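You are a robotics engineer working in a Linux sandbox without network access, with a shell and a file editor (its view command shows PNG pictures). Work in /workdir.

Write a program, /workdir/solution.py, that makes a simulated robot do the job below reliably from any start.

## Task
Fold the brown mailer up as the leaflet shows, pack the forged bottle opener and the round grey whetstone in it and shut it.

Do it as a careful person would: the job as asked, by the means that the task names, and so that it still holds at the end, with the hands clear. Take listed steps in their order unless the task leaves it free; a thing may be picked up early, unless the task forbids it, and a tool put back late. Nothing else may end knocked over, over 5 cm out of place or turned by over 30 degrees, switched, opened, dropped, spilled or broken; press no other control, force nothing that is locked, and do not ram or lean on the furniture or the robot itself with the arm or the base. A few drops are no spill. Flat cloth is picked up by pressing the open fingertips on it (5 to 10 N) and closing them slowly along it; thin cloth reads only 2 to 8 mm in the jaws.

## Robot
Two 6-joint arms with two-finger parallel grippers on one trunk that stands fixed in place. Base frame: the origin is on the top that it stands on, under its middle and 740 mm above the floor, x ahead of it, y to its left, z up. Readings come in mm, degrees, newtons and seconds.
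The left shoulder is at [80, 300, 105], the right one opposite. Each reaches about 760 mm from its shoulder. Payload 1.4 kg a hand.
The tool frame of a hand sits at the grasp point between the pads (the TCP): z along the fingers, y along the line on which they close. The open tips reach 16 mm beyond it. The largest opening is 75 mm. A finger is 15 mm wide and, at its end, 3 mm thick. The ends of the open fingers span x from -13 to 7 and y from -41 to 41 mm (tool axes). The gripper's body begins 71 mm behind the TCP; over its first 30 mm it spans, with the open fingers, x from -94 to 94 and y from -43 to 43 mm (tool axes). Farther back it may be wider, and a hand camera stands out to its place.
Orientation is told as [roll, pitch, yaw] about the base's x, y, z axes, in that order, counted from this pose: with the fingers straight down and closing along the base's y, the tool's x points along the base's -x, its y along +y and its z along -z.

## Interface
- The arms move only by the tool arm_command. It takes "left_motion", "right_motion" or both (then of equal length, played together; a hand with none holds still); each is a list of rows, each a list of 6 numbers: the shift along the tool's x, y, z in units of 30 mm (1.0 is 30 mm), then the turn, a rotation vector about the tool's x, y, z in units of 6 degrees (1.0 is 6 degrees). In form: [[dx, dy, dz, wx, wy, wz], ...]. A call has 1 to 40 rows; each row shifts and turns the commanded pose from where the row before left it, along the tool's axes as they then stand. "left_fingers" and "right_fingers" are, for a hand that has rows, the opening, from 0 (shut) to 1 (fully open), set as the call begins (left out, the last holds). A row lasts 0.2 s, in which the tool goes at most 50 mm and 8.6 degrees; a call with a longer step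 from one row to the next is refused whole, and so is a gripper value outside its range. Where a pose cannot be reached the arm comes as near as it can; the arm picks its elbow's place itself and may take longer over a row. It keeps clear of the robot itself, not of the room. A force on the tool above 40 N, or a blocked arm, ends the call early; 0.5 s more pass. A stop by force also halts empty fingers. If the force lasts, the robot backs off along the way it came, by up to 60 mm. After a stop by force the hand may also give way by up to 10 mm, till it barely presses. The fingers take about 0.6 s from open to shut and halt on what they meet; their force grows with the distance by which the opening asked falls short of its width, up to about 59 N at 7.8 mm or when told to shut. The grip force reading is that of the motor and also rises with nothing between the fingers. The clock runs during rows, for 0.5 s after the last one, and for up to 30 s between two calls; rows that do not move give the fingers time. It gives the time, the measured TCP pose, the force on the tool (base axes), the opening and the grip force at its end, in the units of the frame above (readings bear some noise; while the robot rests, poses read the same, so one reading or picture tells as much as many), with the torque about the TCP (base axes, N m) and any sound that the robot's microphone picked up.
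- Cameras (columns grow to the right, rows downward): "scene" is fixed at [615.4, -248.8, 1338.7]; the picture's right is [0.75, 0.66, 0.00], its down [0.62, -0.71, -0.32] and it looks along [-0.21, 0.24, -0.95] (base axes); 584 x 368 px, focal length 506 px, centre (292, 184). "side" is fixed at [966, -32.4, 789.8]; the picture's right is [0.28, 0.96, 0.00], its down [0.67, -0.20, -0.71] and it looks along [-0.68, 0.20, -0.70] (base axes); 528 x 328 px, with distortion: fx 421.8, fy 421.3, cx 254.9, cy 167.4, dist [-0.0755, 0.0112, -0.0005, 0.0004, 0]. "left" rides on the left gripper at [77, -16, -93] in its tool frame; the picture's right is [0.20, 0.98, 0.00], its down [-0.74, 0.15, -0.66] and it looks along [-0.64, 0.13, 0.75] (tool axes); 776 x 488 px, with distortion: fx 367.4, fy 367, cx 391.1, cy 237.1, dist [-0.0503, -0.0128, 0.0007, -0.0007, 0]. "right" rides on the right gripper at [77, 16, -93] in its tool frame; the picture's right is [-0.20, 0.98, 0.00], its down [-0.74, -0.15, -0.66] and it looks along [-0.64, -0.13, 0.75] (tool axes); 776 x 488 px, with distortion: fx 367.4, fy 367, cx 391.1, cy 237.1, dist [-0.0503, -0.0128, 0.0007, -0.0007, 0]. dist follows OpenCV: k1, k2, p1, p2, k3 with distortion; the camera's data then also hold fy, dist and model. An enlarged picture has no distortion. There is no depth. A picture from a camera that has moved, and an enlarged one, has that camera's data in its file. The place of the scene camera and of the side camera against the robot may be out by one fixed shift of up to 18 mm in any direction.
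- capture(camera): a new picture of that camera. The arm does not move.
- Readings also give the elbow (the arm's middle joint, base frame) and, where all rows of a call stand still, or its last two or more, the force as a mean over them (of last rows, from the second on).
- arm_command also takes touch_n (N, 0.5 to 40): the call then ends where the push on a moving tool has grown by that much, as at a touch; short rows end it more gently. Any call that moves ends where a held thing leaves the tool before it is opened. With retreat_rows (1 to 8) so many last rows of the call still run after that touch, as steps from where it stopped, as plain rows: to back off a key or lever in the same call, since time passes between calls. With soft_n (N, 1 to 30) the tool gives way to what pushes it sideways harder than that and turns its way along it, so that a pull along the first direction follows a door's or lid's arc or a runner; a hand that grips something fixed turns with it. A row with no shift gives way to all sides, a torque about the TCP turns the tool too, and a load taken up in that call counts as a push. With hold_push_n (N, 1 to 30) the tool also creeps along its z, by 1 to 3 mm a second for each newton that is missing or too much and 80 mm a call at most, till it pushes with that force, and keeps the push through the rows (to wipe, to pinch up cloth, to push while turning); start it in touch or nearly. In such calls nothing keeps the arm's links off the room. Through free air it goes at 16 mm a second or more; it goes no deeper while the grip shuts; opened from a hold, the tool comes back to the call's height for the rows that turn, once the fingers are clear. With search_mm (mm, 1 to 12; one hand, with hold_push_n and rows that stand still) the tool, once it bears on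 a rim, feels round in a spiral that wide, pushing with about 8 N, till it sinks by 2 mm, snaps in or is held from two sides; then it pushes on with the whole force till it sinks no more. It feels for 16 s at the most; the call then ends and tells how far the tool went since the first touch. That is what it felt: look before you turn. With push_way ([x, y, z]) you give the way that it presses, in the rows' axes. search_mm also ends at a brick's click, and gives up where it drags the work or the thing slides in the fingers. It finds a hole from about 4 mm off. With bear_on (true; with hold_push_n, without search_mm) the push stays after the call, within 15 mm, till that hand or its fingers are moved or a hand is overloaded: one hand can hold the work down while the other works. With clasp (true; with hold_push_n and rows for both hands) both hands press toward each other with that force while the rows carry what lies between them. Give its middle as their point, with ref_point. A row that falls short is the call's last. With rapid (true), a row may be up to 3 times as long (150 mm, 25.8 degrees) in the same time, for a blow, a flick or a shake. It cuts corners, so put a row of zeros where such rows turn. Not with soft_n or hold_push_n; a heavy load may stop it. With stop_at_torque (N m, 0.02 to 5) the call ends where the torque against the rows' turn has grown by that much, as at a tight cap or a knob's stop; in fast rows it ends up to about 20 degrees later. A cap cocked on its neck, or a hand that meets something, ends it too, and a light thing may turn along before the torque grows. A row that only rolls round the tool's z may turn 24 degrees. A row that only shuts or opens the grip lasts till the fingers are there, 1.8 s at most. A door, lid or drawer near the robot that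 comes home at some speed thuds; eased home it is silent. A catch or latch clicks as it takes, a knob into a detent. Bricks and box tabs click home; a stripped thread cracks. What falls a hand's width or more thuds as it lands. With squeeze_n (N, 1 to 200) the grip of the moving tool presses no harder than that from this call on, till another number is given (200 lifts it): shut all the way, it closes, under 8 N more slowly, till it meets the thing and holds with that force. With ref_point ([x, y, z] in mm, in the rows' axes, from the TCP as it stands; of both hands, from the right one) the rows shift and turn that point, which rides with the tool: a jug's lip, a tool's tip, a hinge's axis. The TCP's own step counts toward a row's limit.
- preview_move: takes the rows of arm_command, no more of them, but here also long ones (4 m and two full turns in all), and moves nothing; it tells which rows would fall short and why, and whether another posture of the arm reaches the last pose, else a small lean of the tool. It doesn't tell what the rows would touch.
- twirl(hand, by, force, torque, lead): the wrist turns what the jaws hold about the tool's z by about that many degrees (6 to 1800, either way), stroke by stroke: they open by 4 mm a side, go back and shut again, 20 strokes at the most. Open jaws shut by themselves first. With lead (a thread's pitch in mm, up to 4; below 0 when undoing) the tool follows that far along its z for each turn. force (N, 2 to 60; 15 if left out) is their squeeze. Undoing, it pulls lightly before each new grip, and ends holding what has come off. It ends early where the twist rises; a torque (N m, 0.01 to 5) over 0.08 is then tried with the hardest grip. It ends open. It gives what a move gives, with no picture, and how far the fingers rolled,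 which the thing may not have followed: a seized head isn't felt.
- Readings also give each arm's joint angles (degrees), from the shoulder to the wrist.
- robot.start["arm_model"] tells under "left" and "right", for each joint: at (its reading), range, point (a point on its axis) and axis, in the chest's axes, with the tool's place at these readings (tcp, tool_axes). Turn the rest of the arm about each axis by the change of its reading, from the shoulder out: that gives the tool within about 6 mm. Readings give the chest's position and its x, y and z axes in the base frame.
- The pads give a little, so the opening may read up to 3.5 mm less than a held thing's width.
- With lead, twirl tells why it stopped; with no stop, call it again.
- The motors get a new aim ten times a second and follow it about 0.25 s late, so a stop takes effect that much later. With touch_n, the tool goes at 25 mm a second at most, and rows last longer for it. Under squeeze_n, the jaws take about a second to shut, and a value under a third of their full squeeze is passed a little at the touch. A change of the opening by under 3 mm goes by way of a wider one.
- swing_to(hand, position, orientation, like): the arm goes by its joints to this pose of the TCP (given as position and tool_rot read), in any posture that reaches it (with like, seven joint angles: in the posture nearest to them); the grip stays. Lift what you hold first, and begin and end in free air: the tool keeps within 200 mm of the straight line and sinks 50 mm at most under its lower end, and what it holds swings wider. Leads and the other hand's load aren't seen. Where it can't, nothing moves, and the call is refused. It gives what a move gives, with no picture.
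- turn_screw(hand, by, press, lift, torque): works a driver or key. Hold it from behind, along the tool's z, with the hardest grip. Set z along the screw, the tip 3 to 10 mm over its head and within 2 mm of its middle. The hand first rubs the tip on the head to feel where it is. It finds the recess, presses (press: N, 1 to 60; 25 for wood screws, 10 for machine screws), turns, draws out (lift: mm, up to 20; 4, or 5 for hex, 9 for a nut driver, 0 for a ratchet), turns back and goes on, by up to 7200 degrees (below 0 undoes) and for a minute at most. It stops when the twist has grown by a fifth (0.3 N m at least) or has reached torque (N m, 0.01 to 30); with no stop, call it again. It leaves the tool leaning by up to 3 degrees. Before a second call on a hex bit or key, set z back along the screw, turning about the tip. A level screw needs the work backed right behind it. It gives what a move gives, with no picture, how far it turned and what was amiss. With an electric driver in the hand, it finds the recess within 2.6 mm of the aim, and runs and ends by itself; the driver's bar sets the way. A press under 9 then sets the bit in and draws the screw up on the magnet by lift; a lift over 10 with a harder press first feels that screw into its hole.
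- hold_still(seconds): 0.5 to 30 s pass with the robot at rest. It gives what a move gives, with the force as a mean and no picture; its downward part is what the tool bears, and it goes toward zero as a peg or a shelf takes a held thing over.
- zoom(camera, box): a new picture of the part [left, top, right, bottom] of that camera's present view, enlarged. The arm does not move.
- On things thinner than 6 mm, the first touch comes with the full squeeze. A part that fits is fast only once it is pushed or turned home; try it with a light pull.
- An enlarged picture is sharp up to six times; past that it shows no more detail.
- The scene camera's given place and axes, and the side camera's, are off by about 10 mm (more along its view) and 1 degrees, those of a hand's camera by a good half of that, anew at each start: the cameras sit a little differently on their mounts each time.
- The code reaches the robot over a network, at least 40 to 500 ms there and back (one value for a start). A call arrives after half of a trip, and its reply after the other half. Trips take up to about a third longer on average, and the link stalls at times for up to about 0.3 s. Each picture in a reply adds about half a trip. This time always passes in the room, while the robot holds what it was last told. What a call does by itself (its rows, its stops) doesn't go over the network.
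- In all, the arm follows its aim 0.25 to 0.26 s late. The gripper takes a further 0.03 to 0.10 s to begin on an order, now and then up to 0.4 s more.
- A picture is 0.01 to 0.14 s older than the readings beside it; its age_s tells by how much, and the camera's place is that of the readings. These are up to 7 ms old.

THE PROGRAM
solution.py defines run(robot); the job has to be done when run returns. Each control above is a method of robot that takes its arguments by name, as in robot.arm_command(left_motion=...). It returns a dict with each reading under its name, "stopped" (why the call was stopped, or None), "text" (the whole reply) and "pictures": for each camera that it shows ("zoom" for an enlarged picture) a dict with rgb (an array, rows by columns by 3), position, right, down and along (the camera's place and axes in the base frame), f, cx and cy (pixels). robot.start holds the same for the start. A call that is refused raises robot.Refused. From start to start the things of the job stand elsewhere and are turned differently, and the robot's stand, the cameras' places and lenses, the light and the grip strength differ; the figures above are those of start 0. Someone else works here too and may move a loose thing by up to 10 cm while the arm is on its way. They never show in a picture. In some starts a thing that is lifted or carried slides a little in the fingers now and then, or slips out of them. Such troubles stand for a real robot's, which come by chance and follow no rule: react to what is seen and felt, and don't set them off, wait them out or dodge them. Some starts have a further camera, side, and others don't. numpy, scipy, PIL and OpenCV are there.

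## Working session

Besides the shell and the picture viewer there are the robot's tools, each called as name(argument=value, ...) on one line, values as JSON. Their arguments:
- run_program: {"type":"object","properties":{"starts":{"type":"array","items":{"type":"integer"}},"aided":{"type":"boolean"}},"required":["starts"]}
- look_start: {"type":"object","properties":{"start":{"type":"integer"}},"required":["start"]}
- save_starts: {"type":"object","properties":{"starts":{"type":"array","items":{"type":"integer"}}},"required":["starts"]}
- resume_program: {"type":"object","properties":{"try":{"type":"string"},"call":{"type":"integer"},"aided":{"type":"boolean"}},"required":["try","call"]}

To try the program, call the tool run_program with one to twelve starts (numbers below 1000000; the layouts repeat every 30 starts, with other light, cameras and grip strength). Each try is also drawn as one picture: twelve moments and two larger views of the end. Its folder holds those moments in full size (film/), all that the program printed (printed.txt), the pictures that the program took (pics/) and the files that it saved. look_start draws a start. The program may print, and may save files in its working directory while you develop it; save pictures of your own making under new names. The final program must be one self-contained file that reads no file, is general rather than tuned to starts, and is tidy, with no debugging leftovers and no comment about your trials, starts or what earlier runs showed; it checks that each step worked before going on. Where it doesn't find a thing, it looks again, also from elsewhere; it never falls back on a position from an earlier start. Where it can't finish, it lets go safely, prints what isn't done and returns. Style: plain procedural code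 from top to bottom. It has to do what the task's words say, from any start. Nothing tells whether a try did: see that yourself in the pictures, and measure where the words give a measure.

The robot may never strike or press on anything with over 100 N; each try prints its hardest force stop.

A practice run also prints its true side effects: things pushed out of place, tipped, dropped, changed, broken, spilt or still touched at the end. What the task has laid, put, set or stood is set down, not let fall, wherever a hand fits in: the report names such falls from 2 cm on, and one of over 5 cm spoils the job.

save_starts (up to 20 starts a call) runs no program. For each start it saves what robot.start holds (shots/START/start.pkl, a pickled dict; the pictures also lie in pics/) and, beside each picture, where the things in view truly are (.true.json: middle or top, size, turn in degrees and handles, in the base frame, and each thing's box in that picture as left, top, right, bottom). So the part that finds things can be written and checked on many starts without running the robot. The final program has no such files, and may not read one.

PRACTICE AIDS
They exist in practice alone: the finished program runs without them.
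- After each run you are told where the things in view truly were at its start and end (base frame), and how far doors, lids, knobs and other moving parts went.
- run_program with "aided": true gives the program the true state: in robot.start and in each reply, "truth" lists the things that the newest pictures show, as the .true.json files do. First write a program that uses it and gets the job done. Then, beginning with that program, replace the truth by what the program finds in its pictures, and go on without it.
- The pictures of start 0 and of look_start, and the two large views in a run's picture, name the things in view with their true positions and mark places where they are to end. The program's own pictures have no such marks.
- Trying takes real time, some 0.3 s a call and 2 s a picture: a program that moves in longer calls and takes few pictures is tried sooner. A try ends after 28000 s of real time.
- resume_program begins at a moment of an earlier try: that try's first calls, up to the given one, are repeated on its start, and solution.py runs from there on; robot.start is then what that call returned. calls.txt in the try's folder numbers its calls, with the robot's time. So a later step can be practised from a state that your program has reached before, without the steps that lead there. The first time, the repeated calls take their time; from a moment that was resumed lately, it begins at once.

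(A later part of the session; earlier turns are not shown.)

```bash
cd /workdir && cat dev/model.py dev/fit.py
```

```text
from contextlib import suppress
from itertools import chain, product

import numpy as np
import cv2
from scipy.optimize import least_squares
from scipy.spatial import cKDTree
from scipy.spatial.transform import Rotation


def spin(axis, degrees):
    """Rotation matrix about an axis."""
    axis = np.asarray(axis, float)
    return Rotation.from_rotvec(axis / np.linalg.norm(axis) * np.radians(degrees)).as_matrix()


def unit(v):
    v = np.asarray(v, float)
    return v / np.linalg.norm(v)


def mirrored(half):
    """A whole outline from its half on the +x side."""
    return half + [(-x, y) for x, y in reversed(half)]


# The mailer's cut, lying flat: x along the box, y toward the lid. A panel has a
# parent, a point on its crease, the way it lies from that crease, and an outline.
CARD = 3.0
PANELS = {
    "base": (None, (0, 0), (0, 1), mirrored([(98.3, -52.5), (98.3, 52.5)])),
    "front": ("base", (0, -52.5), (0, -1), mirrored([(95.2, -111.1), (95.2, -52.5)])),
    "back": ("base", (0, 52.5), (0, 1), mirrored([(95.2, 52.5), (95.2, 111.4)])),
    "lid": ("back", (0, 111.4), (0, 1), mirrored([(87.6, 111.4), (87.6, 213.3)])),
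    "tuck": ("lid", (0, 213.3), (0, 1), mirrored(
        [(82.4, 213.3), (82.4, 245), (80.4, 254), (74.5, 261.5), (61.5, 265.5)])),
}
EAR = [(95.2, 55.5), (139.7, 55.8), (142.9, 58.9), (142.9, 93.2), (118.2, 107.5), (95.2, 109)]
for tag, sx in (("+", 1), ("-", -1)):
    for name, parent, crease, outline in (
            ("front ear", "front", 95.2, [(x, -y) for x, y in reversed(EAR)]),
            ("back ear", "back", 95.2, EAR),
            ("outer", "base", 98.3, [(98.3, -53.4), (157.4, -53.5), (157.4, 53.5), (98.3, 53.4)]),
            ("top", "outer" + tag, 157.4, [(157.4, -49.6), (164.1, -49.3), (164.1, 49.3), (157.4, 49.6)]),
            ("inner", "top" + tag, 164.1, [(164.1, -49.3), (220.5, -46.5), (220.5, 46.5), (164.1, 49.3)]),
            ("wing", "lid", 87.6, [(87.6, 114), (96.5, 115.3), (111.4, 124.2), (124.8, 138.6),
                                   (136.6, 157.1), (136.7, 188.3), (87.6, 206.1)])):
        PANELS[name + tag] = (parent, (sx * crease, 0), (sx, 0), [(sx * x, y) for x, y in outline][::sx])
NAMES = list(PANELS)
SLOTS = [[(sx * 89.2, sy * 16.5), (sx * 94, sy * 16.5), (sx * 94, sy * 38.5), (sx * 89.2, sy * 38.5)][::-sx * sy]
         for sx in (1, -1) for sy in (1, -1)]
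NOTCH = [(-10.8 * np.cos(a), -111.1 + 10.8 * np.sin(a)) for a in np.linspace(0.1, np.pi - 0.1, 6)]


def panel_frames(folds):
    """Each panel's turn and shift from the flat cut, for fold angles in degrees."""
    turns, shifts = np.tile(np.eye(3), (len(NAMES), 1, 1)), np.zeros((len(NAMES), 3))
    for i, name in enumerate(NAMES[1:], 1):
        parent, (px, py), (dx, dy), _ = PANELS[name]
        j, a = NAMES.index(parent), np.radians(folds.get(name, 0.0))
        k = np.array([[0, 0, -dx], [0, 0, -dy], [dx, dy, 0.0]])
        turn = np.eye(3) + np.sin(a) * k + (1 - np.cos(a)) * k @ k
        pivot = np.array([px, py, CARD / 2])
        turns[i], shifts[i] = turns[j] @ turn, shifts[j] + turns[j] @ (pivot - turn @ pivot)
    return turns, shifts


def inside(name, xy, margin=0.0):
    """Which flat points lie within a panel's outline."""
    a = np.array(PANELS[name][3], float)
    e = np.roll(a, -1, 0) - a
    n = np.stack([e[:, 1], -e[:, 0]], 1) / np.linalg.norm(e, axis=1)[:, None]
    return np.all(xy @ n.T - np.sum(a * n, 1) < margin, axis=-1)


def edge_samples(step):
    """Points along cut edges and creases: panel, place, outward normal, panel beyond a crease or -1."""
    rows = []
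    loops = [(i, PANELS[name][3] + PANELS[name][3][:1]) for i, name in enumerate(NAMES)]
    loops += [(0, slot + slot[:1]) for slot in SLOTS] + [(1, NOTCH)]
    for i, loop in loops:
        joined = [j for j, other in enumerate(NAMES) if PANELS[other][0] == NAMES[i] or PANELS[NAMES[i]][0] == other]
        for a, b in zip(np.array(loop[:-1], float), np.array(loop[1:], float)):
            length = np.linalg.norm(b - a)
            normal = np.array([b[1] - a[1], a[0] - b[0]]) / length
            count = int(round(length / step))
            for t in (np.arange(count) + 0.5) / max(count, 1):
                p = a + t * (b - a)
                beyond = [j for j in joined if inside(NAMES[j], p + 0.7 * normal)]
                if NAMES[i] != "front" or loop is NOTCH or p[1] > -110 or abs(p[0]) > 12:
                    rows.append((i, *p, *normal, beyond[0] if beyond else -1))
    rows = np.array(rows)
    return rows[:, 0].astype(int), rows[:, 1:3], rows[:, 3:5], rows[:, 5].astype(int)


def project(pic, points):
    """Pixels of points, and their depths."""
    d = (np.asarray(points, float) - pic["position"]) @ np.stack([pic["right"], pic["down"], pic["along"]], 1)
    z = np.maximum(d[..., 2], 1e-3)
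    x, y = d[..., 0] / z, d[..., 1] / z
    if "dist" in pic:
        k1, k2, p1, p2, k3 = pic["dist"]
        r2 = np.minimum(x * x + y * y, 2.2)
        k = 1 + r2 * (k1 + r2 * (k2 + r2 * k3))
        x, y = x * k + 2 * p1 * x * y + p2 * (r2 + 2 * x * x), y * k + p1 * (r2 + 2 * y * y) + 2 * p2 * x * y
    return np.stack([pic["cx"] + pic["f"] * x, pic["cy"] + pic.get("fy", pic["f"]) * y], -1), d[..., 2]


def rays(pic, pixels):
    """Directions in which pixels look."""
    k = np.array([[pic["f"], 0, pic["cx"]], [0, pic.get("fy", pic["f"]), pic["cy"]], [0, 0, 1]], float)
    xy = cv2.undistortPoints(np.asarray(pixels, float).reshape(-1, 1, 2), k, np.asarray(pic.get("dist", np.zeros(5)), float))[:, 0]
    return xy[:, :1] * pic["right"] + xy[:, 1:] * pic["down"] + pic["along"]


def moved(pic, turn, shift, about):
    """The picture with its camera turned about a point and shifted."""
    out = dict(pic)
    out["position"] = about + turn @ (pic["position"] - about) + shift
    for key in ("right", "down", "along"):
        out[key] = turn @ pic[key]
    return out


def sample(image, uv):
    """Values of an image at pixels of any shape."""
    flat = uv.reshape(-1, uv.shape[-2], 2).astype(np.float32)
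    out = cv2.remap(image, flat[..., 0], flat[..., 1], cv2.INTER_LINEAR, borderMode=cv2.BORDER_REPLICATE)
    return out.reshape(uv.shape[:-1] + image.shape[2:])


def tint(rgb):
    """Log brightness and two log colour ratios."""
    g = np.log(rgb.astype(np.float32) + 6)
    return np.stack([g.mean(-1), g[..., 0] - g[..., 1], g[..., 1] - g[..., 2]], -1)


EDGES = edge_samples(4.0)
# A fold with this spread is sought at all angles from flat to square.
UNSURE = 40
WIDE = (40, 24, 12, 6, 4, 3)


def hidden(eye, points, own, turns, shifts):
    """Which points (box frame) lie behind some panel other than their own."""
    out = np.zeros(len(points), bool)
    for i, name in enumerate(NAMES):
        e, p = (eye - shifts[i]) @ turns[i], (points - shifts[i]) @ turns[i]
        for level in (0.4, CARD - 0.4):
            t = (level - e[2]) / np.where(np.abs(p[:, 2] - e[2]) < 1e-6, 1e-6, p[:, 2] - e[2])
            hit = e[:2] + t[:, None] * (p[:, :2] - e[:2])
            out |= (own != i) & (t > 0) & (t < 1) & inside(name, hit, 0.3) & (np.abs(p[:, 2] - level) > 2)
    return out


def outlines(eye, folds):
    """The edges that show from a place: panel, point and outward normal in the flat cut, and kind
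    (0 a rim, 1 a flat crease, 2 a bent one)."""
    panel, xy, normal, beyond = EDGES
    turns, shifts = panel_frames(folds)
    eyes = np.einsum("nji,nj->ni", turns, eye - shifts)
    inner = eyes[:, 2] > CARD / 2
    bend = np.array([folds.get(name, 0.0) for name in NAMES])[np.maximum(panel, beyond)] * (beyond >= 0)
    mitre = CARD / 2 * np.tan(np.radians(np.minimum(bend, 100)) / 2) * np.where(inner[panel], -1, 1)
    near = np.c_[xy + normal * mitre[:, None], CARD * inner[panel]]
    alike = inner[panel] == inner[beyond]
    kind = np.where((beyond >= 0) & alike, 1 + (np.abs(bend) > 20), 0)
    keep = (beyond < 0) | alike | ~inner[panel]
    sight = eyes[panel] - near
    thick = (beyond < 0) & (np.sum(sight[:, :2] * normal, 1) > 0.3 * np.linalg.norm(sight, axis=1))
    far = near * [1, 1, -1] + [0, 0, CARD]
    panel, flat, normal, kind = (np.concatenate([a[keep], b[thick]]) for a, b in ((panel, panel), (near, far), (normal, normal), (kind, kind)))
    shown = ~hidden(eye, np.einsum("nij,nj->ni", turns[panel], flat) + shifts[panel], panel, turns, shifts)
    return panel[shown], flat[shown], normal[shown], kind[shown]


def fit_edges(pic, colour, block, folds, keys, about, spread, x, reaches):
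    """Draws the model onto the nearest edges; x holds the camera's turn and shift and the changes of the named folds."""
    height, width = colour.shape[:2]

    def guess(x):
        turn = Rotation.from_rotvec(np.radians(x[:3])).as_matrix()
        return moved(pic, turn, x[3:6], about), {**folds, **{k: folds.get(k, 0) + d for k, d in zip(keys, x[6:])}}

    def place(x, flat, index):
        cam, f = guess(x)
        turns, shifts = panel_frames(f)
        return project(cam, np.einsum("nij,nj->ni", turns[index], flat) + shifts[index])

    brown = None
    for reach in reaches:
        cam, f = guess(x)
        panel, flat, normal, kind = outlines(cam["position"], f)
        uv, depth = place(x, flat, panel)
        along = place(x, flat + np.c_[-normal[:, 1], normal[:, 0], 0 * depth], panel)[0] - uv
        inward = place(x, flat - np.c_[normal, 0 * depth], panel)[0] - uv
        across = np.stack([along[:, 1], -along[:, 0]], 1) / (np.linalg.norm(along, axis=1)[:, None] + 1e-9)
        across *= -np.sign(np.sum(across * inward, 1))[:, None]
        scale = -np.sum(across * inward, 1)
        ok = (depth > 30) & (uv[:, 0] > 3) & (uv[:, 0] < width - 4) & (uv[:, 1] > 3) & (uv[:, 1] < height - 4)
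        ok &= (scale > 0.05 * pic["f"] / np.maximum(depth, 1)) & (sample(block, np.clip(uv, -9, 2000)[None])[0] == 0)
        if ok.sum() < 12:
            return None
        index, flat, uv, across, scale, kind = panel[ok], flat[ok], uv[ok], across[ok], scale[ok], kind[ok, None]
        steps = np.arange(-reach - 8, reach + 8.1, 1.0)
        line = sample(colour, uv[:, None] + across[:, None] * steps[None, :, None])
        if brown is None or reach < 20:
            within = sample(colour, (uv - across * np.minimum(8 * scale, 25)[:, None])[None])[0]
            warm = within[within[:, 1] > 0.02]
            if len(warm) < 8:
                return None
            warm = warm[warm[:, 1] + warm[:, 2] >= np.percentile(warm[:, 1] + warm[:, 2], 40)]
            brown = np.median(warm, 0)
        like = np.clip(1.3 - np.hypot((line[..., 1] - brown[1]) / 0.16, (line[..., 2] - brown[2]) / 0.22), 0, 1)
        like *= np.clip((line[..., 0] - brown[0] + 1.3) / 0.4, 0, 1)
        n = 2 * reach + 1

        def mean(a, lo, hi):
            return np.mean([a[:, 8 + k:8 + k + n] for k in range(lo, hi + 1)], 0)

        wide = 7 if reach > 15 else 3
        card_in, card_out = mean(like, -wide, -1), mean(like, 1, wide)
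        jump = mean(line, 1, 1) - mean(line, -1, -1)
        sharp = np.sqrt(jump[..., 0] ** 2 + 2 * jump[..., 1] ** 2 + 2 * jump[..., 2] ** 2)
        valley = np.minimum(mean(line[..., 0], -8, -5), mean(line[..., 0], 5, 8)) - mean(line[..., 0], -1, 1)
        rim = np.clip(card_in - card_out, 0, 1) if reach > 15 else np.minimum(sharp * 4, 1 + sharp / 4) * card_in
        crease = np.where(kind == 2, np.minimum(sharp * 6, 1 + sharp / 4), np.clip(valley * 12, 0, 2)) * card_in * card_out
        score, offsets = np.where(kind == 0, rim, crease), steps[8:8 + n]
        best = np.argmax(score * np.exp(-0.5 * (offsets / reach) ** 2), 1)
        rows = np.arange(len(best))
        a, b, c = (score[rows, np.clip(best + k, 0, n - 1)] for k in (-1, 0, 1))
        found = offsets[best] + np.clip(0.5 * (a - c) / np.minimum(a - 2 * b + c, -1e-6), -0.5, 0.5)
        weight = np.clip((b - 0.2) / 0.5, 0, 1) * (best > 0) * (best < n - 1) * np.where(kind[:, 0] == 0, 1.0, 0.25)
        target = uv + across * found[:, None]
        for tight in (0.6, 0.35, 0.25):
            now = place(x, flat, index)[0]
            miss = np.sum((target - now) * across, 1)
            slope = np.stack([np.sum((place(x + 0.05 * e, flat, index)[0] - now) * across, 1) / 0.05 for e in np.eye(len(x))], 1)
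            noise = max(tight * reach, 1.0)
            w = weight / (1 + (miss / noise) ** 2) ** 2 / (2.5 * noise) ** 2
            info = slope.T @ (slope * w[:, None]) + np.diag(1 / spread ** 2)
            x = x + np.linalg.solve(info, slope.T @ (w * miss) - x / spread ** 2)
    cam, f = guess(x)
    good = (np.abs(miss) < 1.5) & (weight > 0.1)
    return {"camera": cam, "folds": f, "change": x, "cover": np.linalg.inv(info), "sd": np.sqrt(np.diag(np.linalg.inv(info))), "good": int(good.sum()),
            "merit": good.sum() - 0.3 * (~good).sum() - 2 * np.sum((x / spread) ** 2), "share": good.mean(), "seen": np.bincount(index, minlength=len(NAMES)),
            "hits": np.bincount(index[good], minlength=len(NAMES)), "marks": (now, good)}


def fit_view(pic, folds, loose, turn_sd, shift_sd, about, reaches, block):
    """Fits a camera (given in the box's frame) and the loose folds {name: spread} to a picture, from several first guesses."""
    colour = tint(cv2.GaussianBlur(pic["rgb"], (0, 0), 0.8))
    spread = np.concatenate([np.broadcast_to(turn_sd, 3), np.broadcast_to(shift_sd, 3), list(loose.values())])
    fits, steps = [], np.diag(spread)

    def attempt(x, reaches):
        fit = fit_edges(pic, colour, block, folds, list(loose), about, spread, x, reaches)
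        fits.extend([fit] if fit else [])
        return max(fits, key=lambda fit: fit["merit"], default=None)

    best = attempt(0 * spread, reaches)
    if best is None or best["share"] < 0.8:
        for step in (steps[3], -steps[3], steps[4], -steps[4]):
            best = attempt(step, reaches)
    for i in range(6, len(spread) if best else 0):
        if spread[i] >= UNSURE:
            for angle in np.arange(0, 100, 12) - folds.get(list(loose)[i - 6], 0):
                best = attempt(np.where(steps[i], angle, best["change"]), (12, 6, 4, 3))
        elif best["share"] < 0.8:
            for step in (steps[i], -steps[i]):
                best = attempt(best["change"] + step, (12, 6, 4, 3))
    return best
```

```bash
cd /workdir && cat dev/arm.py dev/see.py
```

```text
# The arms: joint ranges, stiffness (N mm per radian) and link lengths.
SIDE = {"left": 1, "right": -1}
RANGE = np.array([[-148, 173], [-88, 118], [2, 175], [-88, 88], [2, 178], [-118, 118]], float)
STIFFNESS = np.array([80, 80, 80, 10, 10, 10]) * 1e3
UPPER, FORE, FORE_BEND, WRIST, TOOL = 264.0, 252.24, np.radians(13.76), 74.0, np.array([44.1, 0, 165.9])
UP, TIP = np.array([0, 0, 1.0]), np.array([0, 0, 16.0])
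FINGER = [(16, -5, 5, 0, 2.5), (0, -13, 7, 0, 4.5), (-10, -24, 7, 0, 6.5), (-20, -35, 7, 0, 10),
          (-35, -52, 8, 0, 16.5), (-57, -85, 10, 0, 26)]
state = {}


def about(i, angle):
    """Rotation about the x, y or z axis, in radians."""
    m, j, k = np.eye(3), (i + 1) % 3, (i + 2) % 3
    m[j, j] = m[k, k] = np.cos(angle)
    m[k, j], m[j, k] = np.sin(angle), -np.sin(angle)
    return m


def turn_of(matrix):
    """Rotation vector in degrees."""
    return np.degrees(Rotation.from_matrix(matrix).as_rotvec())


def forward(hand, joints):
    """Place and axes of the TCP."""
    s, q = SIDE[hand], np.radians(joints)
    a, b, c = q[1], q[1] + q[2] - FORE_BEND, q[1] + q[2] + q[3]
    swing = about(2, -s * q[0])
    wrist = swing @ [20 + UPPER * np.sin(a) + FORE * np.sin(b) + WRIST * np.sin(c), 0,
                     UPPER * np.cos(a) + FORE * np.cos(b) + WRIST * np.cos(c)] + [60, 300 * s, 105]
    axes = swing @ about(1, c) @ about(0, -s * (q[4] - np.pi / 2)) @ about(2, -s * q[5])
    return wrist + axes @ TOOL, axes


def inverse(hand, place, axes):
    """Joint angles for a pose of the TCP, and by how much they stay within reach."""
    s = SIDE[hand]
    w = place - axes @ TOOL - [60, 300 * s, 105]
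    swing = np.arctan2(w[1], w[0])
    m = about(2, -swing) @ axes
    pitch = np.arctan2(m[0, 2], m[2, 2]) % (2 * np.pi)
    r, z = np.hypot(w[0], w[1]) - 20 - WRIST * np.sin(pitch), w[2] - WRIST * np.cos(pitch)
    bend = np.arccos(np.clip((r * r + z * z - UPPER ** 2 - FORE ** 2) / (2 * UPPER * FORE), -1, 1))
    lift = np.arctan2(r, z) - np.arctan2(FORE * np.sin(bend), UPPER + FORE * np.cos(bend))
    q = np.degrees([-s * swing, lift, bend + FORE_BEND, pitch - lift - bend - FORE_BEND,
                    np.pi / 2 - s * np.arcsin(np.clip(-m[1, 2], -1, 1)), -s * np.arctan2(m[1, 0], m[1, 1])])
    return q, min(np.min(q - RANGE[:, 0]), np.min(RANGE[:, 1] - q), UPPER + FORE - np.hypot(r, z))


def jacobian(hand, joints, point):
    """Shift of a point of the tool (mm) and the tool's turn (degrees) for one degree of each joint."""
    place, axes = forward(hand, joints)
    columns = []
    for step in np.eye(6) * 0.01:
        p, r = forward(hand, joints + step)
        d = r @ axes.T
        columns.append(np.r_[p + r @ point - place - axes @ point, np.degrees([d[2, 1], d[0, 2], d[1, 0]])] / 0.01)
    return np.array(columns).T


def call(name, **arguments):
    """One call to the robot; keeps the newest readings and counts the clicks that it hears."""
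    try:
        reply = getattr(state["robot"], name)(**arguments)
    except state["robot"].Refused as refusal:
        raise Stuck("a call was refused: %s" % refusal)
    if "left_position" in reply:
        state["reply"] = reply
        state["clicks"] += reply["text"].count("click")
    return reply


def joints_read(hand):
    return np.delete(np.array(state["reply"][hand + "_joint angles"], float), 2)


def joints_now(hand):
    """The joint readings, refined by the pose reading."""
    reply = state["reply"]
    axes = Rotation.from_euler("xyz", reply[hand + "_tool_rot"], degrees=True).as_matrix() @ np.diag([-1.0, 1, -1])
    q = joints_read(hand)
    p, r = forward(hand, q)
    slope = jacobian(hand, q, np.zeros(3))
    miss = np.r_[reply[hand + "_position"] - p, turn_of(axes @ r.T)]
    weight = np.diag([1, 1, 1, 4, 4, 4]) / 0.3 ** 2
    return q + np.linalg.solve(slope.T @ weight @ slope + np.eye(6) / 0.12 ** 2, slope.T @ weight @ miss)


def offsets(hand):
    """By how much the true joint angles differ from their readings."""
    return state["belief"][3:9] if hand == "left" else state["belief"][9:15]


def box_frame():
    x, y, yaw = state["belief"][:3]
    return np.array([x, y, 0.0]), spin(UP, yaw)


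def width(hand):
    return state["reply"][hand + "_width"]


def hand_pose(hand, point=TIP):
    """Where a point of the tool truly is, and the tool's axes, in the box's frame."""
    p, r = forward(hand, joints_now(hand) + offsets(hand))
    centre, frame = box_frame()
    return frame.T @ (p + r @ point - centre), frame.T @ r


def pose(place, axes, point=TIP, push=(0, 0, 0)):
    """A waypoint in the box's frame: that point of the tool at that place, pushing with that force."""
    return np.array(place, float), axes, np.array(point, float), np.array(push, float)


def pointing(z, x):
    """Tool axes with the fingers along z and the camera's side toward x."""
    z = unit(z)
    x = unit(np.array(x, float) - z * np.dot(x, z))
    return np.stack([x, np.cross(z, x), z], 1)


def solve(hand, waypoint):
    """Joint readings at a waypoint, the extra aim that gives its push, and the room left in reach."""
    place, axes, point, push = waypoint
    centre, frame = box_frame()
    q, room = inverse(hand, centre + frame @ (place - axes @ point), frame @ axes)
    extra = np.zeros(6)
    if push.any():
        extra = np.degrees(np.degrees(jacobian(hand, q, point)[:3].T @ (frame @ push)) / STIFFNESS)
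    q = q - offsets(hand)
    return q, extra, min(room, inverse(hand, *forward(hand, q + extra))[1])


def within_range(hand, waypoint, extra):
    """Joint readings for a waypoint. At the end of a joint's range the point stays in place and the tool turns."""
    q, _, room = solve(hand, waypoint)
    low, high = RANGE[:, 0] + 1 - extra, RANGE[:, 1] - 1 - extra
    if room < -25:
        raise Stuck("the %s arm cannot reach that far" % hand)
    if np.all((low < q) & (q < high)):
        return q
    place, axes = forward(hand, q)

    def miss(x):
        p, r = forward(hand, x)
        return np.r_[p - place + (r - axes) @ waypoint[2], turn_of(r @ axes.T) / 2]

    print("   RANGE", hand, q)
    return least_squares(miss, np.clip(q, low + 0.1, high - 0.1), bounds=(low, high), xtol=1e-4).x


def trace(hand, waypoints, step, turn):
    """Joint goals and extra aims, one for each row, along straight lines through the waypoints."""
    p, r = forward(hand, state["goal"][hand] + offsets(hand))
    centre, frame = box_frame()
    p, r, had, out = frame.T @ (p - centre), frame.T @ r, state["extra"][hand], []
    for place, axes, point, push in waypoints:
        start, rotation = p + r @ point, turn_of(axes @ r.T)
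        extra = solve(hand, (place, axes, point, push))[1]
        count = int(np.ceil(max(np.linalg.norm(place - start) / step, np.linalg.norm(rotation) / turn,
                                np.abs(extra - had).max() / 2.5, 1)))
        for t in np.arange(1, count + 1) / count:
            between = pose(start + t * (place - start), Rotation.from_rotvec(np.radians(rotation * t)).as_matrix() @ r, point)
            out.append((within_range(hand, between, had + t * (extra - had)), had + t * (extra - had)))
        p, r, had = place - axes @ point, axes, extra
    return out


def take_stock(hand):
    """Takes the measured pose as the commanded one, as the robot does at the start and after a stop."""
    q = joints_now(hand)
    state["goal"][hand], state["aim"][hand] = q, forward(hand, q)
    state["extra"][hand], state["lead"][hand] = np.zeros(6), np.zeros(6)


def play(plans, fingers=None, rest=0, retries=1, **options):
    """Runs joint goals on one or both arms, leading each joint by its friction. After a jolt it goes on once."""
    fingers, count = fingers or {}, max(len(plan) for plan in plans.values())
    aims = {}
    for hand, plan in plans.items():
        plan = plan or [(state["goal"][hand], state["extra"][hand])]
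        at, lead, aims[hand] = joints_now(hand), state["lead"][hand], []
        if state["extra"][hand].any():
            at = state["goal"][hand]
        for q, extra in plan + plan[-1:] * (max(count, 1) - len(plan)):
            moving = np.abs(q - at) > 0.1
            lead = np.where(moving, np.sign(q - at), lead)
            at = np.where(moving, q, at)
            aims[hand].append(np.clip(q + extra + lead * state["slack"][hand] + state["bias"][hand],
                                      RANGE[:, 0] + 0.5, RANGE[:, 1] - 0.5))
        state["goal"][hand], state["extra"][hand], state["lead"][hand] = *plan[-1], lead
    rows = {hand: [] for hand in plans}
    for i in range(max(count, 1)):
        ends = {hand: forward(hand, aims[hand][i]) for hand in plans}
        parts = max(int(max(np.linalg.norm(ends[h][0] - state["aim"][h][0]) / 48,
                            np.linalg.norm(turn_of(state["aim"][h][1].T @ ends[h][1])) / 8.4)) + 1 for h in plans)
        for hand in plans:
            (p, r), (p1, r1) = state["aim"][hand], ends[hand]
            rotation = turn_of(r.T @ r1) / parts
            for _ in range(parts):
                rows[hand].append([float(v) for v in np.r_[r.T @ (p1 - p) / parts / 30, rotation / 6]])
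                r = r @ Rotation.from_rotvec(np.radians(rotation)).as_matrix()
            state["aim"][hand] = ends[hand]
    for hand in plans:
        rows[hand] += [[0.0] * 6] * rest
    for first in range(0, len(rows[hand]), 40):
        arguments = {h + "_motion": rows[h][first:first + 40] for h in plans}
        arguments.update({h + "_fingers": float(np.clip(mm / 75, 0, 1)) for h, mm in fingers.items()})
        reply = call("arm_command", **arguments, **options)
        if reply["stopped"] or "out of reach" in reply["text"]:
            why = reply["stopped"] or "out of reach"
            nearly = all(np.linalg.norm(reply[hand + "_position"] - forward(hand, state["goal"][hand])[0]) < 14 for hand in plans)
            plans = {hand: plans.get(hand) or [(state["goal"][hand], state["extra"][hand])] for hand in (SIDE if reply["stopped"] else plans)}
            for hand in plans:
                take_stock(hand)
            if "touch_n" in options or not reply["stopped"] and nearly:
                return
            left_go, jolted = "left the tool" in why, "passed its limit" in why
            if left_go and state["carrying"]:
                raise Stuck("the %s slipped out of the fingers" % state["carrying"][0])
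            if not left_go and not (jolted and retries):
                raise Stuck("a move was stopped: " + why[:90])
            done = max(min(range(len(plan)), key=lambda i: np.abs(plan[i][0] - state["goal"][hand]).max()) for hand, plan in plans.items())
            return play({hand: plan[min(done, len(plan) - 1):] for hand, plan in plans.items()}, fingers, rest, retries - jolted, **options)


def move(hand, waypoints, opening=None, step=20, turn=6, rest=0, **options):
    """Moves one hand along straight lines; step and turn are those of a row of 0.2 s."""
    play({hand: trace(hand, waypoints, step, turn)}, None if opening is None else {hand: opening}, rest, **options)


def swing(goals, fingers=None):
    """Moves hands through free air to lists of joint angles."""
    plans = {}
    for hand, stations in goals.items():
        q, plans[hand] = state["goal"][hand], []
        for goal in np.array(stations, float):
            count = int(np.abs((goal - q) / [5, 5, 6, 7, 7, 8]).max()) + 2
            plans[hand] += [(q + (goal - q) * t, np.zeros(6)) for t in np.arange(1, count + 1) / count]
            q = goal
    play(plans, fingers)


def travel(waypoints, fingers=None):
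    """Moves hands through free air, joint by joint."""
    swing({hand: [within_range(hand, waypoint, 0) for waypoint in way] for hand, way in waypoints.items()}, fingers)


class Stuck(Exception):
    """A step that cannot be done."""


def finger_points(opening, side):
    """Corners of one finger in the tool's frame, section by section."""
    return np.array([[(x, side * (opening / 2 + y), z) for x in (x0, x1) for y in (y0, y1)] for z, x0, x1, y0, y1 in FINGER], float)


def tool_view(hand):
    """A new picture of a hand's camera, with the camera's place in the tool's frame."""
    pic = dict(call("capture", camera=hand)["pictures"][hand])
    s = SIDE[hand]
    u, _, v = np.linalg.svd([[0.2028 * s, 0.9792, 0], [-0.7390, 0.1531 * s, -0.6561], [-0.6425, 0.1331 * s, 0.7547]])
    pic["right"], pic["down"], pic["along"] = u @ v
    pic["position"] = np.array([77.3, -15.7 * s, -93.2])
    return moved(pic, *state["mount"][hand], np.zeros(3))


def find_tip(pic, opening, side):
    """The middle of the last few pixels of a fingertip that is seen against the card."""
    tip, root = project(pic, [[3, side * (opening / 2 + 1.5), 16], [3, side * (opening / 2 + 4.5), -10]])[0]
    corner, ahead = tip.astype(int) - [60, 40], unit(tip - root)
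    part = tint(cv2.GaussianBlur(pic["rgb"], (0, 0), 0.7))[corner[1]:corner[1] + 115, corner[0]:corner[0] + 120]
    warmth = cv2.GaussianBlur(part[..., 0] + part[..., 1] + part[..., 2], (0, 0), 1.0)
    level = (np.percentile(warmth, 3) + np.percentile(warmth, 60)) / 2
    blob = cv2.morphologyEx((warmth < level).astype(np.uint8), cv2.MORPH_OPEN, np.ones((5, 5), np.uint8))
    count, labels, stats, _ = cv2.connectedComponentsWithStats(blob)
    if count < 2:
        return None
    points = np.argwhere(labels == 1 + np.argmax(stats[1:, 4]))[:, ::-1]
    end = points[np.argsort(points @ ahead)[-30:]].mean(0) + corner
    size = 4
    grid = (np.stack(np.meshgrid(*[np.arange(-16 * size, 16 * size + 1) / size] * 2), -1) + end)
    bright = sample(pic["rgb"].astype(np.float32), grid) @ np.array([0.6, 0.4, 0], np.float32)
    bright = cv2.GaussianBlur(bright, (0, 0), 2.0)
    near = np.linalg.norm(grid - end + 7 * ahead, axis=-1) < 3
    dark, light = np.median(bright[near]), np.median(bright[(grid - end) @ ahead > 7])
    if light < 1.25 * dark:
        return None
    blob = cv2.morphologyEx((bright < (dark + light) / 2).astype(np.uint8), cv2.MORPH_OPEN, np.ones((13, 13), np.uint8))
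    labels = cv2.connectedComponents(blob)[1]
    points = grid[labels == np.median(labels[near])]
    return points[np.argsort(points @ ahead)[-70 * size * size:]].mean(0)


def find_mount(hand):
    """Finds how a hand's camera sits, from its open fingertips over the card."""
    state["mount"][hand] = np.eye(3), np.zeros(3)
    pic, opening = tool_view(hand), 75.0
    tips = [find_tip(pic, opening, side) for side in (-1, 1)]
    if tips[0] is None or tips[1] is None:
        return False
    marks = np.array([[TIP_MARK[0], side * (opening / 2 + TIP_MARK[1]), TIP_MARK[2]] for side in (-1, 1)])
    spread, x = np.array([0.4, 0.4, 0.4, 6, 6, 6]), np.zeros(6)

    def mount(x):
        turn = Rotation.from_rotvec(np.radians(x[:3])).as_matrix()
        return turn, x[3:] + pic["position"] - turn @ pic["position"]

    def miss(x):
        return np.r_[(project(moved(pic, *mount(x), np.zeros(3)), marks)[0] - tips).ravel() / 0.5, x / spread]

    fit = least_squares(miss, x)
    state["mount"][hand] = mount(fit.x)
    return np.sum(fit.fun ** 2) < 60


TIP_MARK = (3.3, 1.8, 15.8)


def finger_mask(pic, opening):
    """Where the hand's own fingers are in its picture."""
    mask = np.zeros(pic["rgb"].shape[:2], np.uint8)
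    for side in (-1, 1):
        sections = project(pic, finger_points(opening, side))[0]
        for a, b in zip(sections[:-1], sections[1:]):
            cv2.fillConvexPoly(mask, cv2.convexHull(np.clip(np.r_[a, b], -3000, 3000).astype(np.int32)), 1)
    mask[int(0.8 * len(mask)):] = 1
    return cv2.dilate(mask, np.ones((17, 17), np.uint8))


def doubt(place=0.0, yaw=0.0):
    """Allows that the box has moved by about that much."""
    state["spread"][:3, :3] += np.diag([place, place, yaw]) ** 2


def look(hand, loose=None, reaches=(24, 12, 6, 4, 3), share=0.35):
    """Fits the mailer in a hand's picture; corrects the box's place, the arm's offsets and the loose folds."""
    pic = tool_view(hand)
    block, q = finger_mask(pic, width(hand)), joints_now(hand)
    own = slice(3, 9) if hand == "left" else slice(9, 15)
    change = np.abs(q - state["looked"][hand]).max()
    state["spread"][own, own] += np.eye(6) * (0.1 + 0.01 * min(change, 60)) ** 2
    state["looked"][hand] = q
    tip, axes = hand_pose(hand)
    slope, frame = np.zeros((6, 15)), box_frame()[1]
    arm = jacobian(hand, q + offsets(hand), TIP)
    slope[:3, own], slope[3:, own] = frame.T @ arm[3:], frame.T @ arm[:3]
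    slope[3:, :2], slope[2, 2], slope[3:, 2] = -frame.T[:, :2], -1, -np.radians(np.cross(UP, tip))
    expected = slope @ state["spread"] @ slope.T
    sd = np.sqrt(np.diag(expected))
    fit = fit_view(moved(pic, axes, tip - axes @ TIP, np.zeros(3)), state["folds"], loose or {},
                   2 * sd[:3] + 0.5, 2 * sd[3:] + 1.5, tip, reaches, block)
    if fit is None or fit["good"] < 40 or fit["share"] < share:
        return None
    noise = np.repeat((0.1, 0.2) if hand in state["calibrated"] else (1.5, 12), 3)
    gain = state["spread"] @ slope.T @ np.linalg.inv(expected + fit["cover"][:6, :6] + np.diag(noise ** 2))
    state["belief"] += gain @ fit["change"][:6]
    state["spread"] = (np.eye(15) - gain @ slope) @ state["spread"]
    state["folds"] = fit["folds"]
    return fit


def see(hand, loose=None):
    """Looks; where the mailer isn't as expected, looks again with more doubt."""
    fit = look(hand, loose)
    if fit is None:
        doubt(15, 5)
        fit = look(hand, {name: 2 * spread for name, spread in (loose or {}).items()}, WIDE)
    if fit is None:
        raise Stuck("the mailer does not look as it should")


def confirm(hand, name, least, loose):
    """Checks that a panel stays folded at least that far."""
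    see(hand, {**loose, name: UNSURE})
    if fold(name) < least:
        raise Stuck("the %s panel stands at only %.0f degrees" % (name.rstrip("+-"), fold(name)))


def begin(robot):
    state.update(robot=robot, reply=robot.start, belief=np.zeros(15), folds={}, calibrated=set(), locked=set(), things={}, carrying=None, clicks=0,
                 spread=np.diag([15.0, 15, 2] + [0.7, 1, 1, 2.5, 2.5, 2.5] * 2) ** 2)
    state["shift"] = {camera: np.zeros(3) for camera in ("scene", "side") if camera in robot.start["pictures"]}
    state["not at"], state["ring side"], state["misses"] = {OPENER: [], STONE: []}, 1, dict.fromkeys(SIDE, 0)
    for key in ("goal", "aim", "extra", "lead", "slack", "bias", "mount", "looked"):
        state[key] = {}
    for hand in SIDE:
        q = joints_now(hand)
        state["goal"][hand], state["looked"][hand], state["aim"][hand] = q, q, forward(hand, q)
        for key in ("extra", "lead", "bias"):
            state[key][hand] = np.zeros(6)
        state["slack"][hand] = np.array([0.33, 0.75, 0.5, 0.33, 0.5, 0.5])
        state["mount"][hand] = np.eye(3), np.zeros(3)
```

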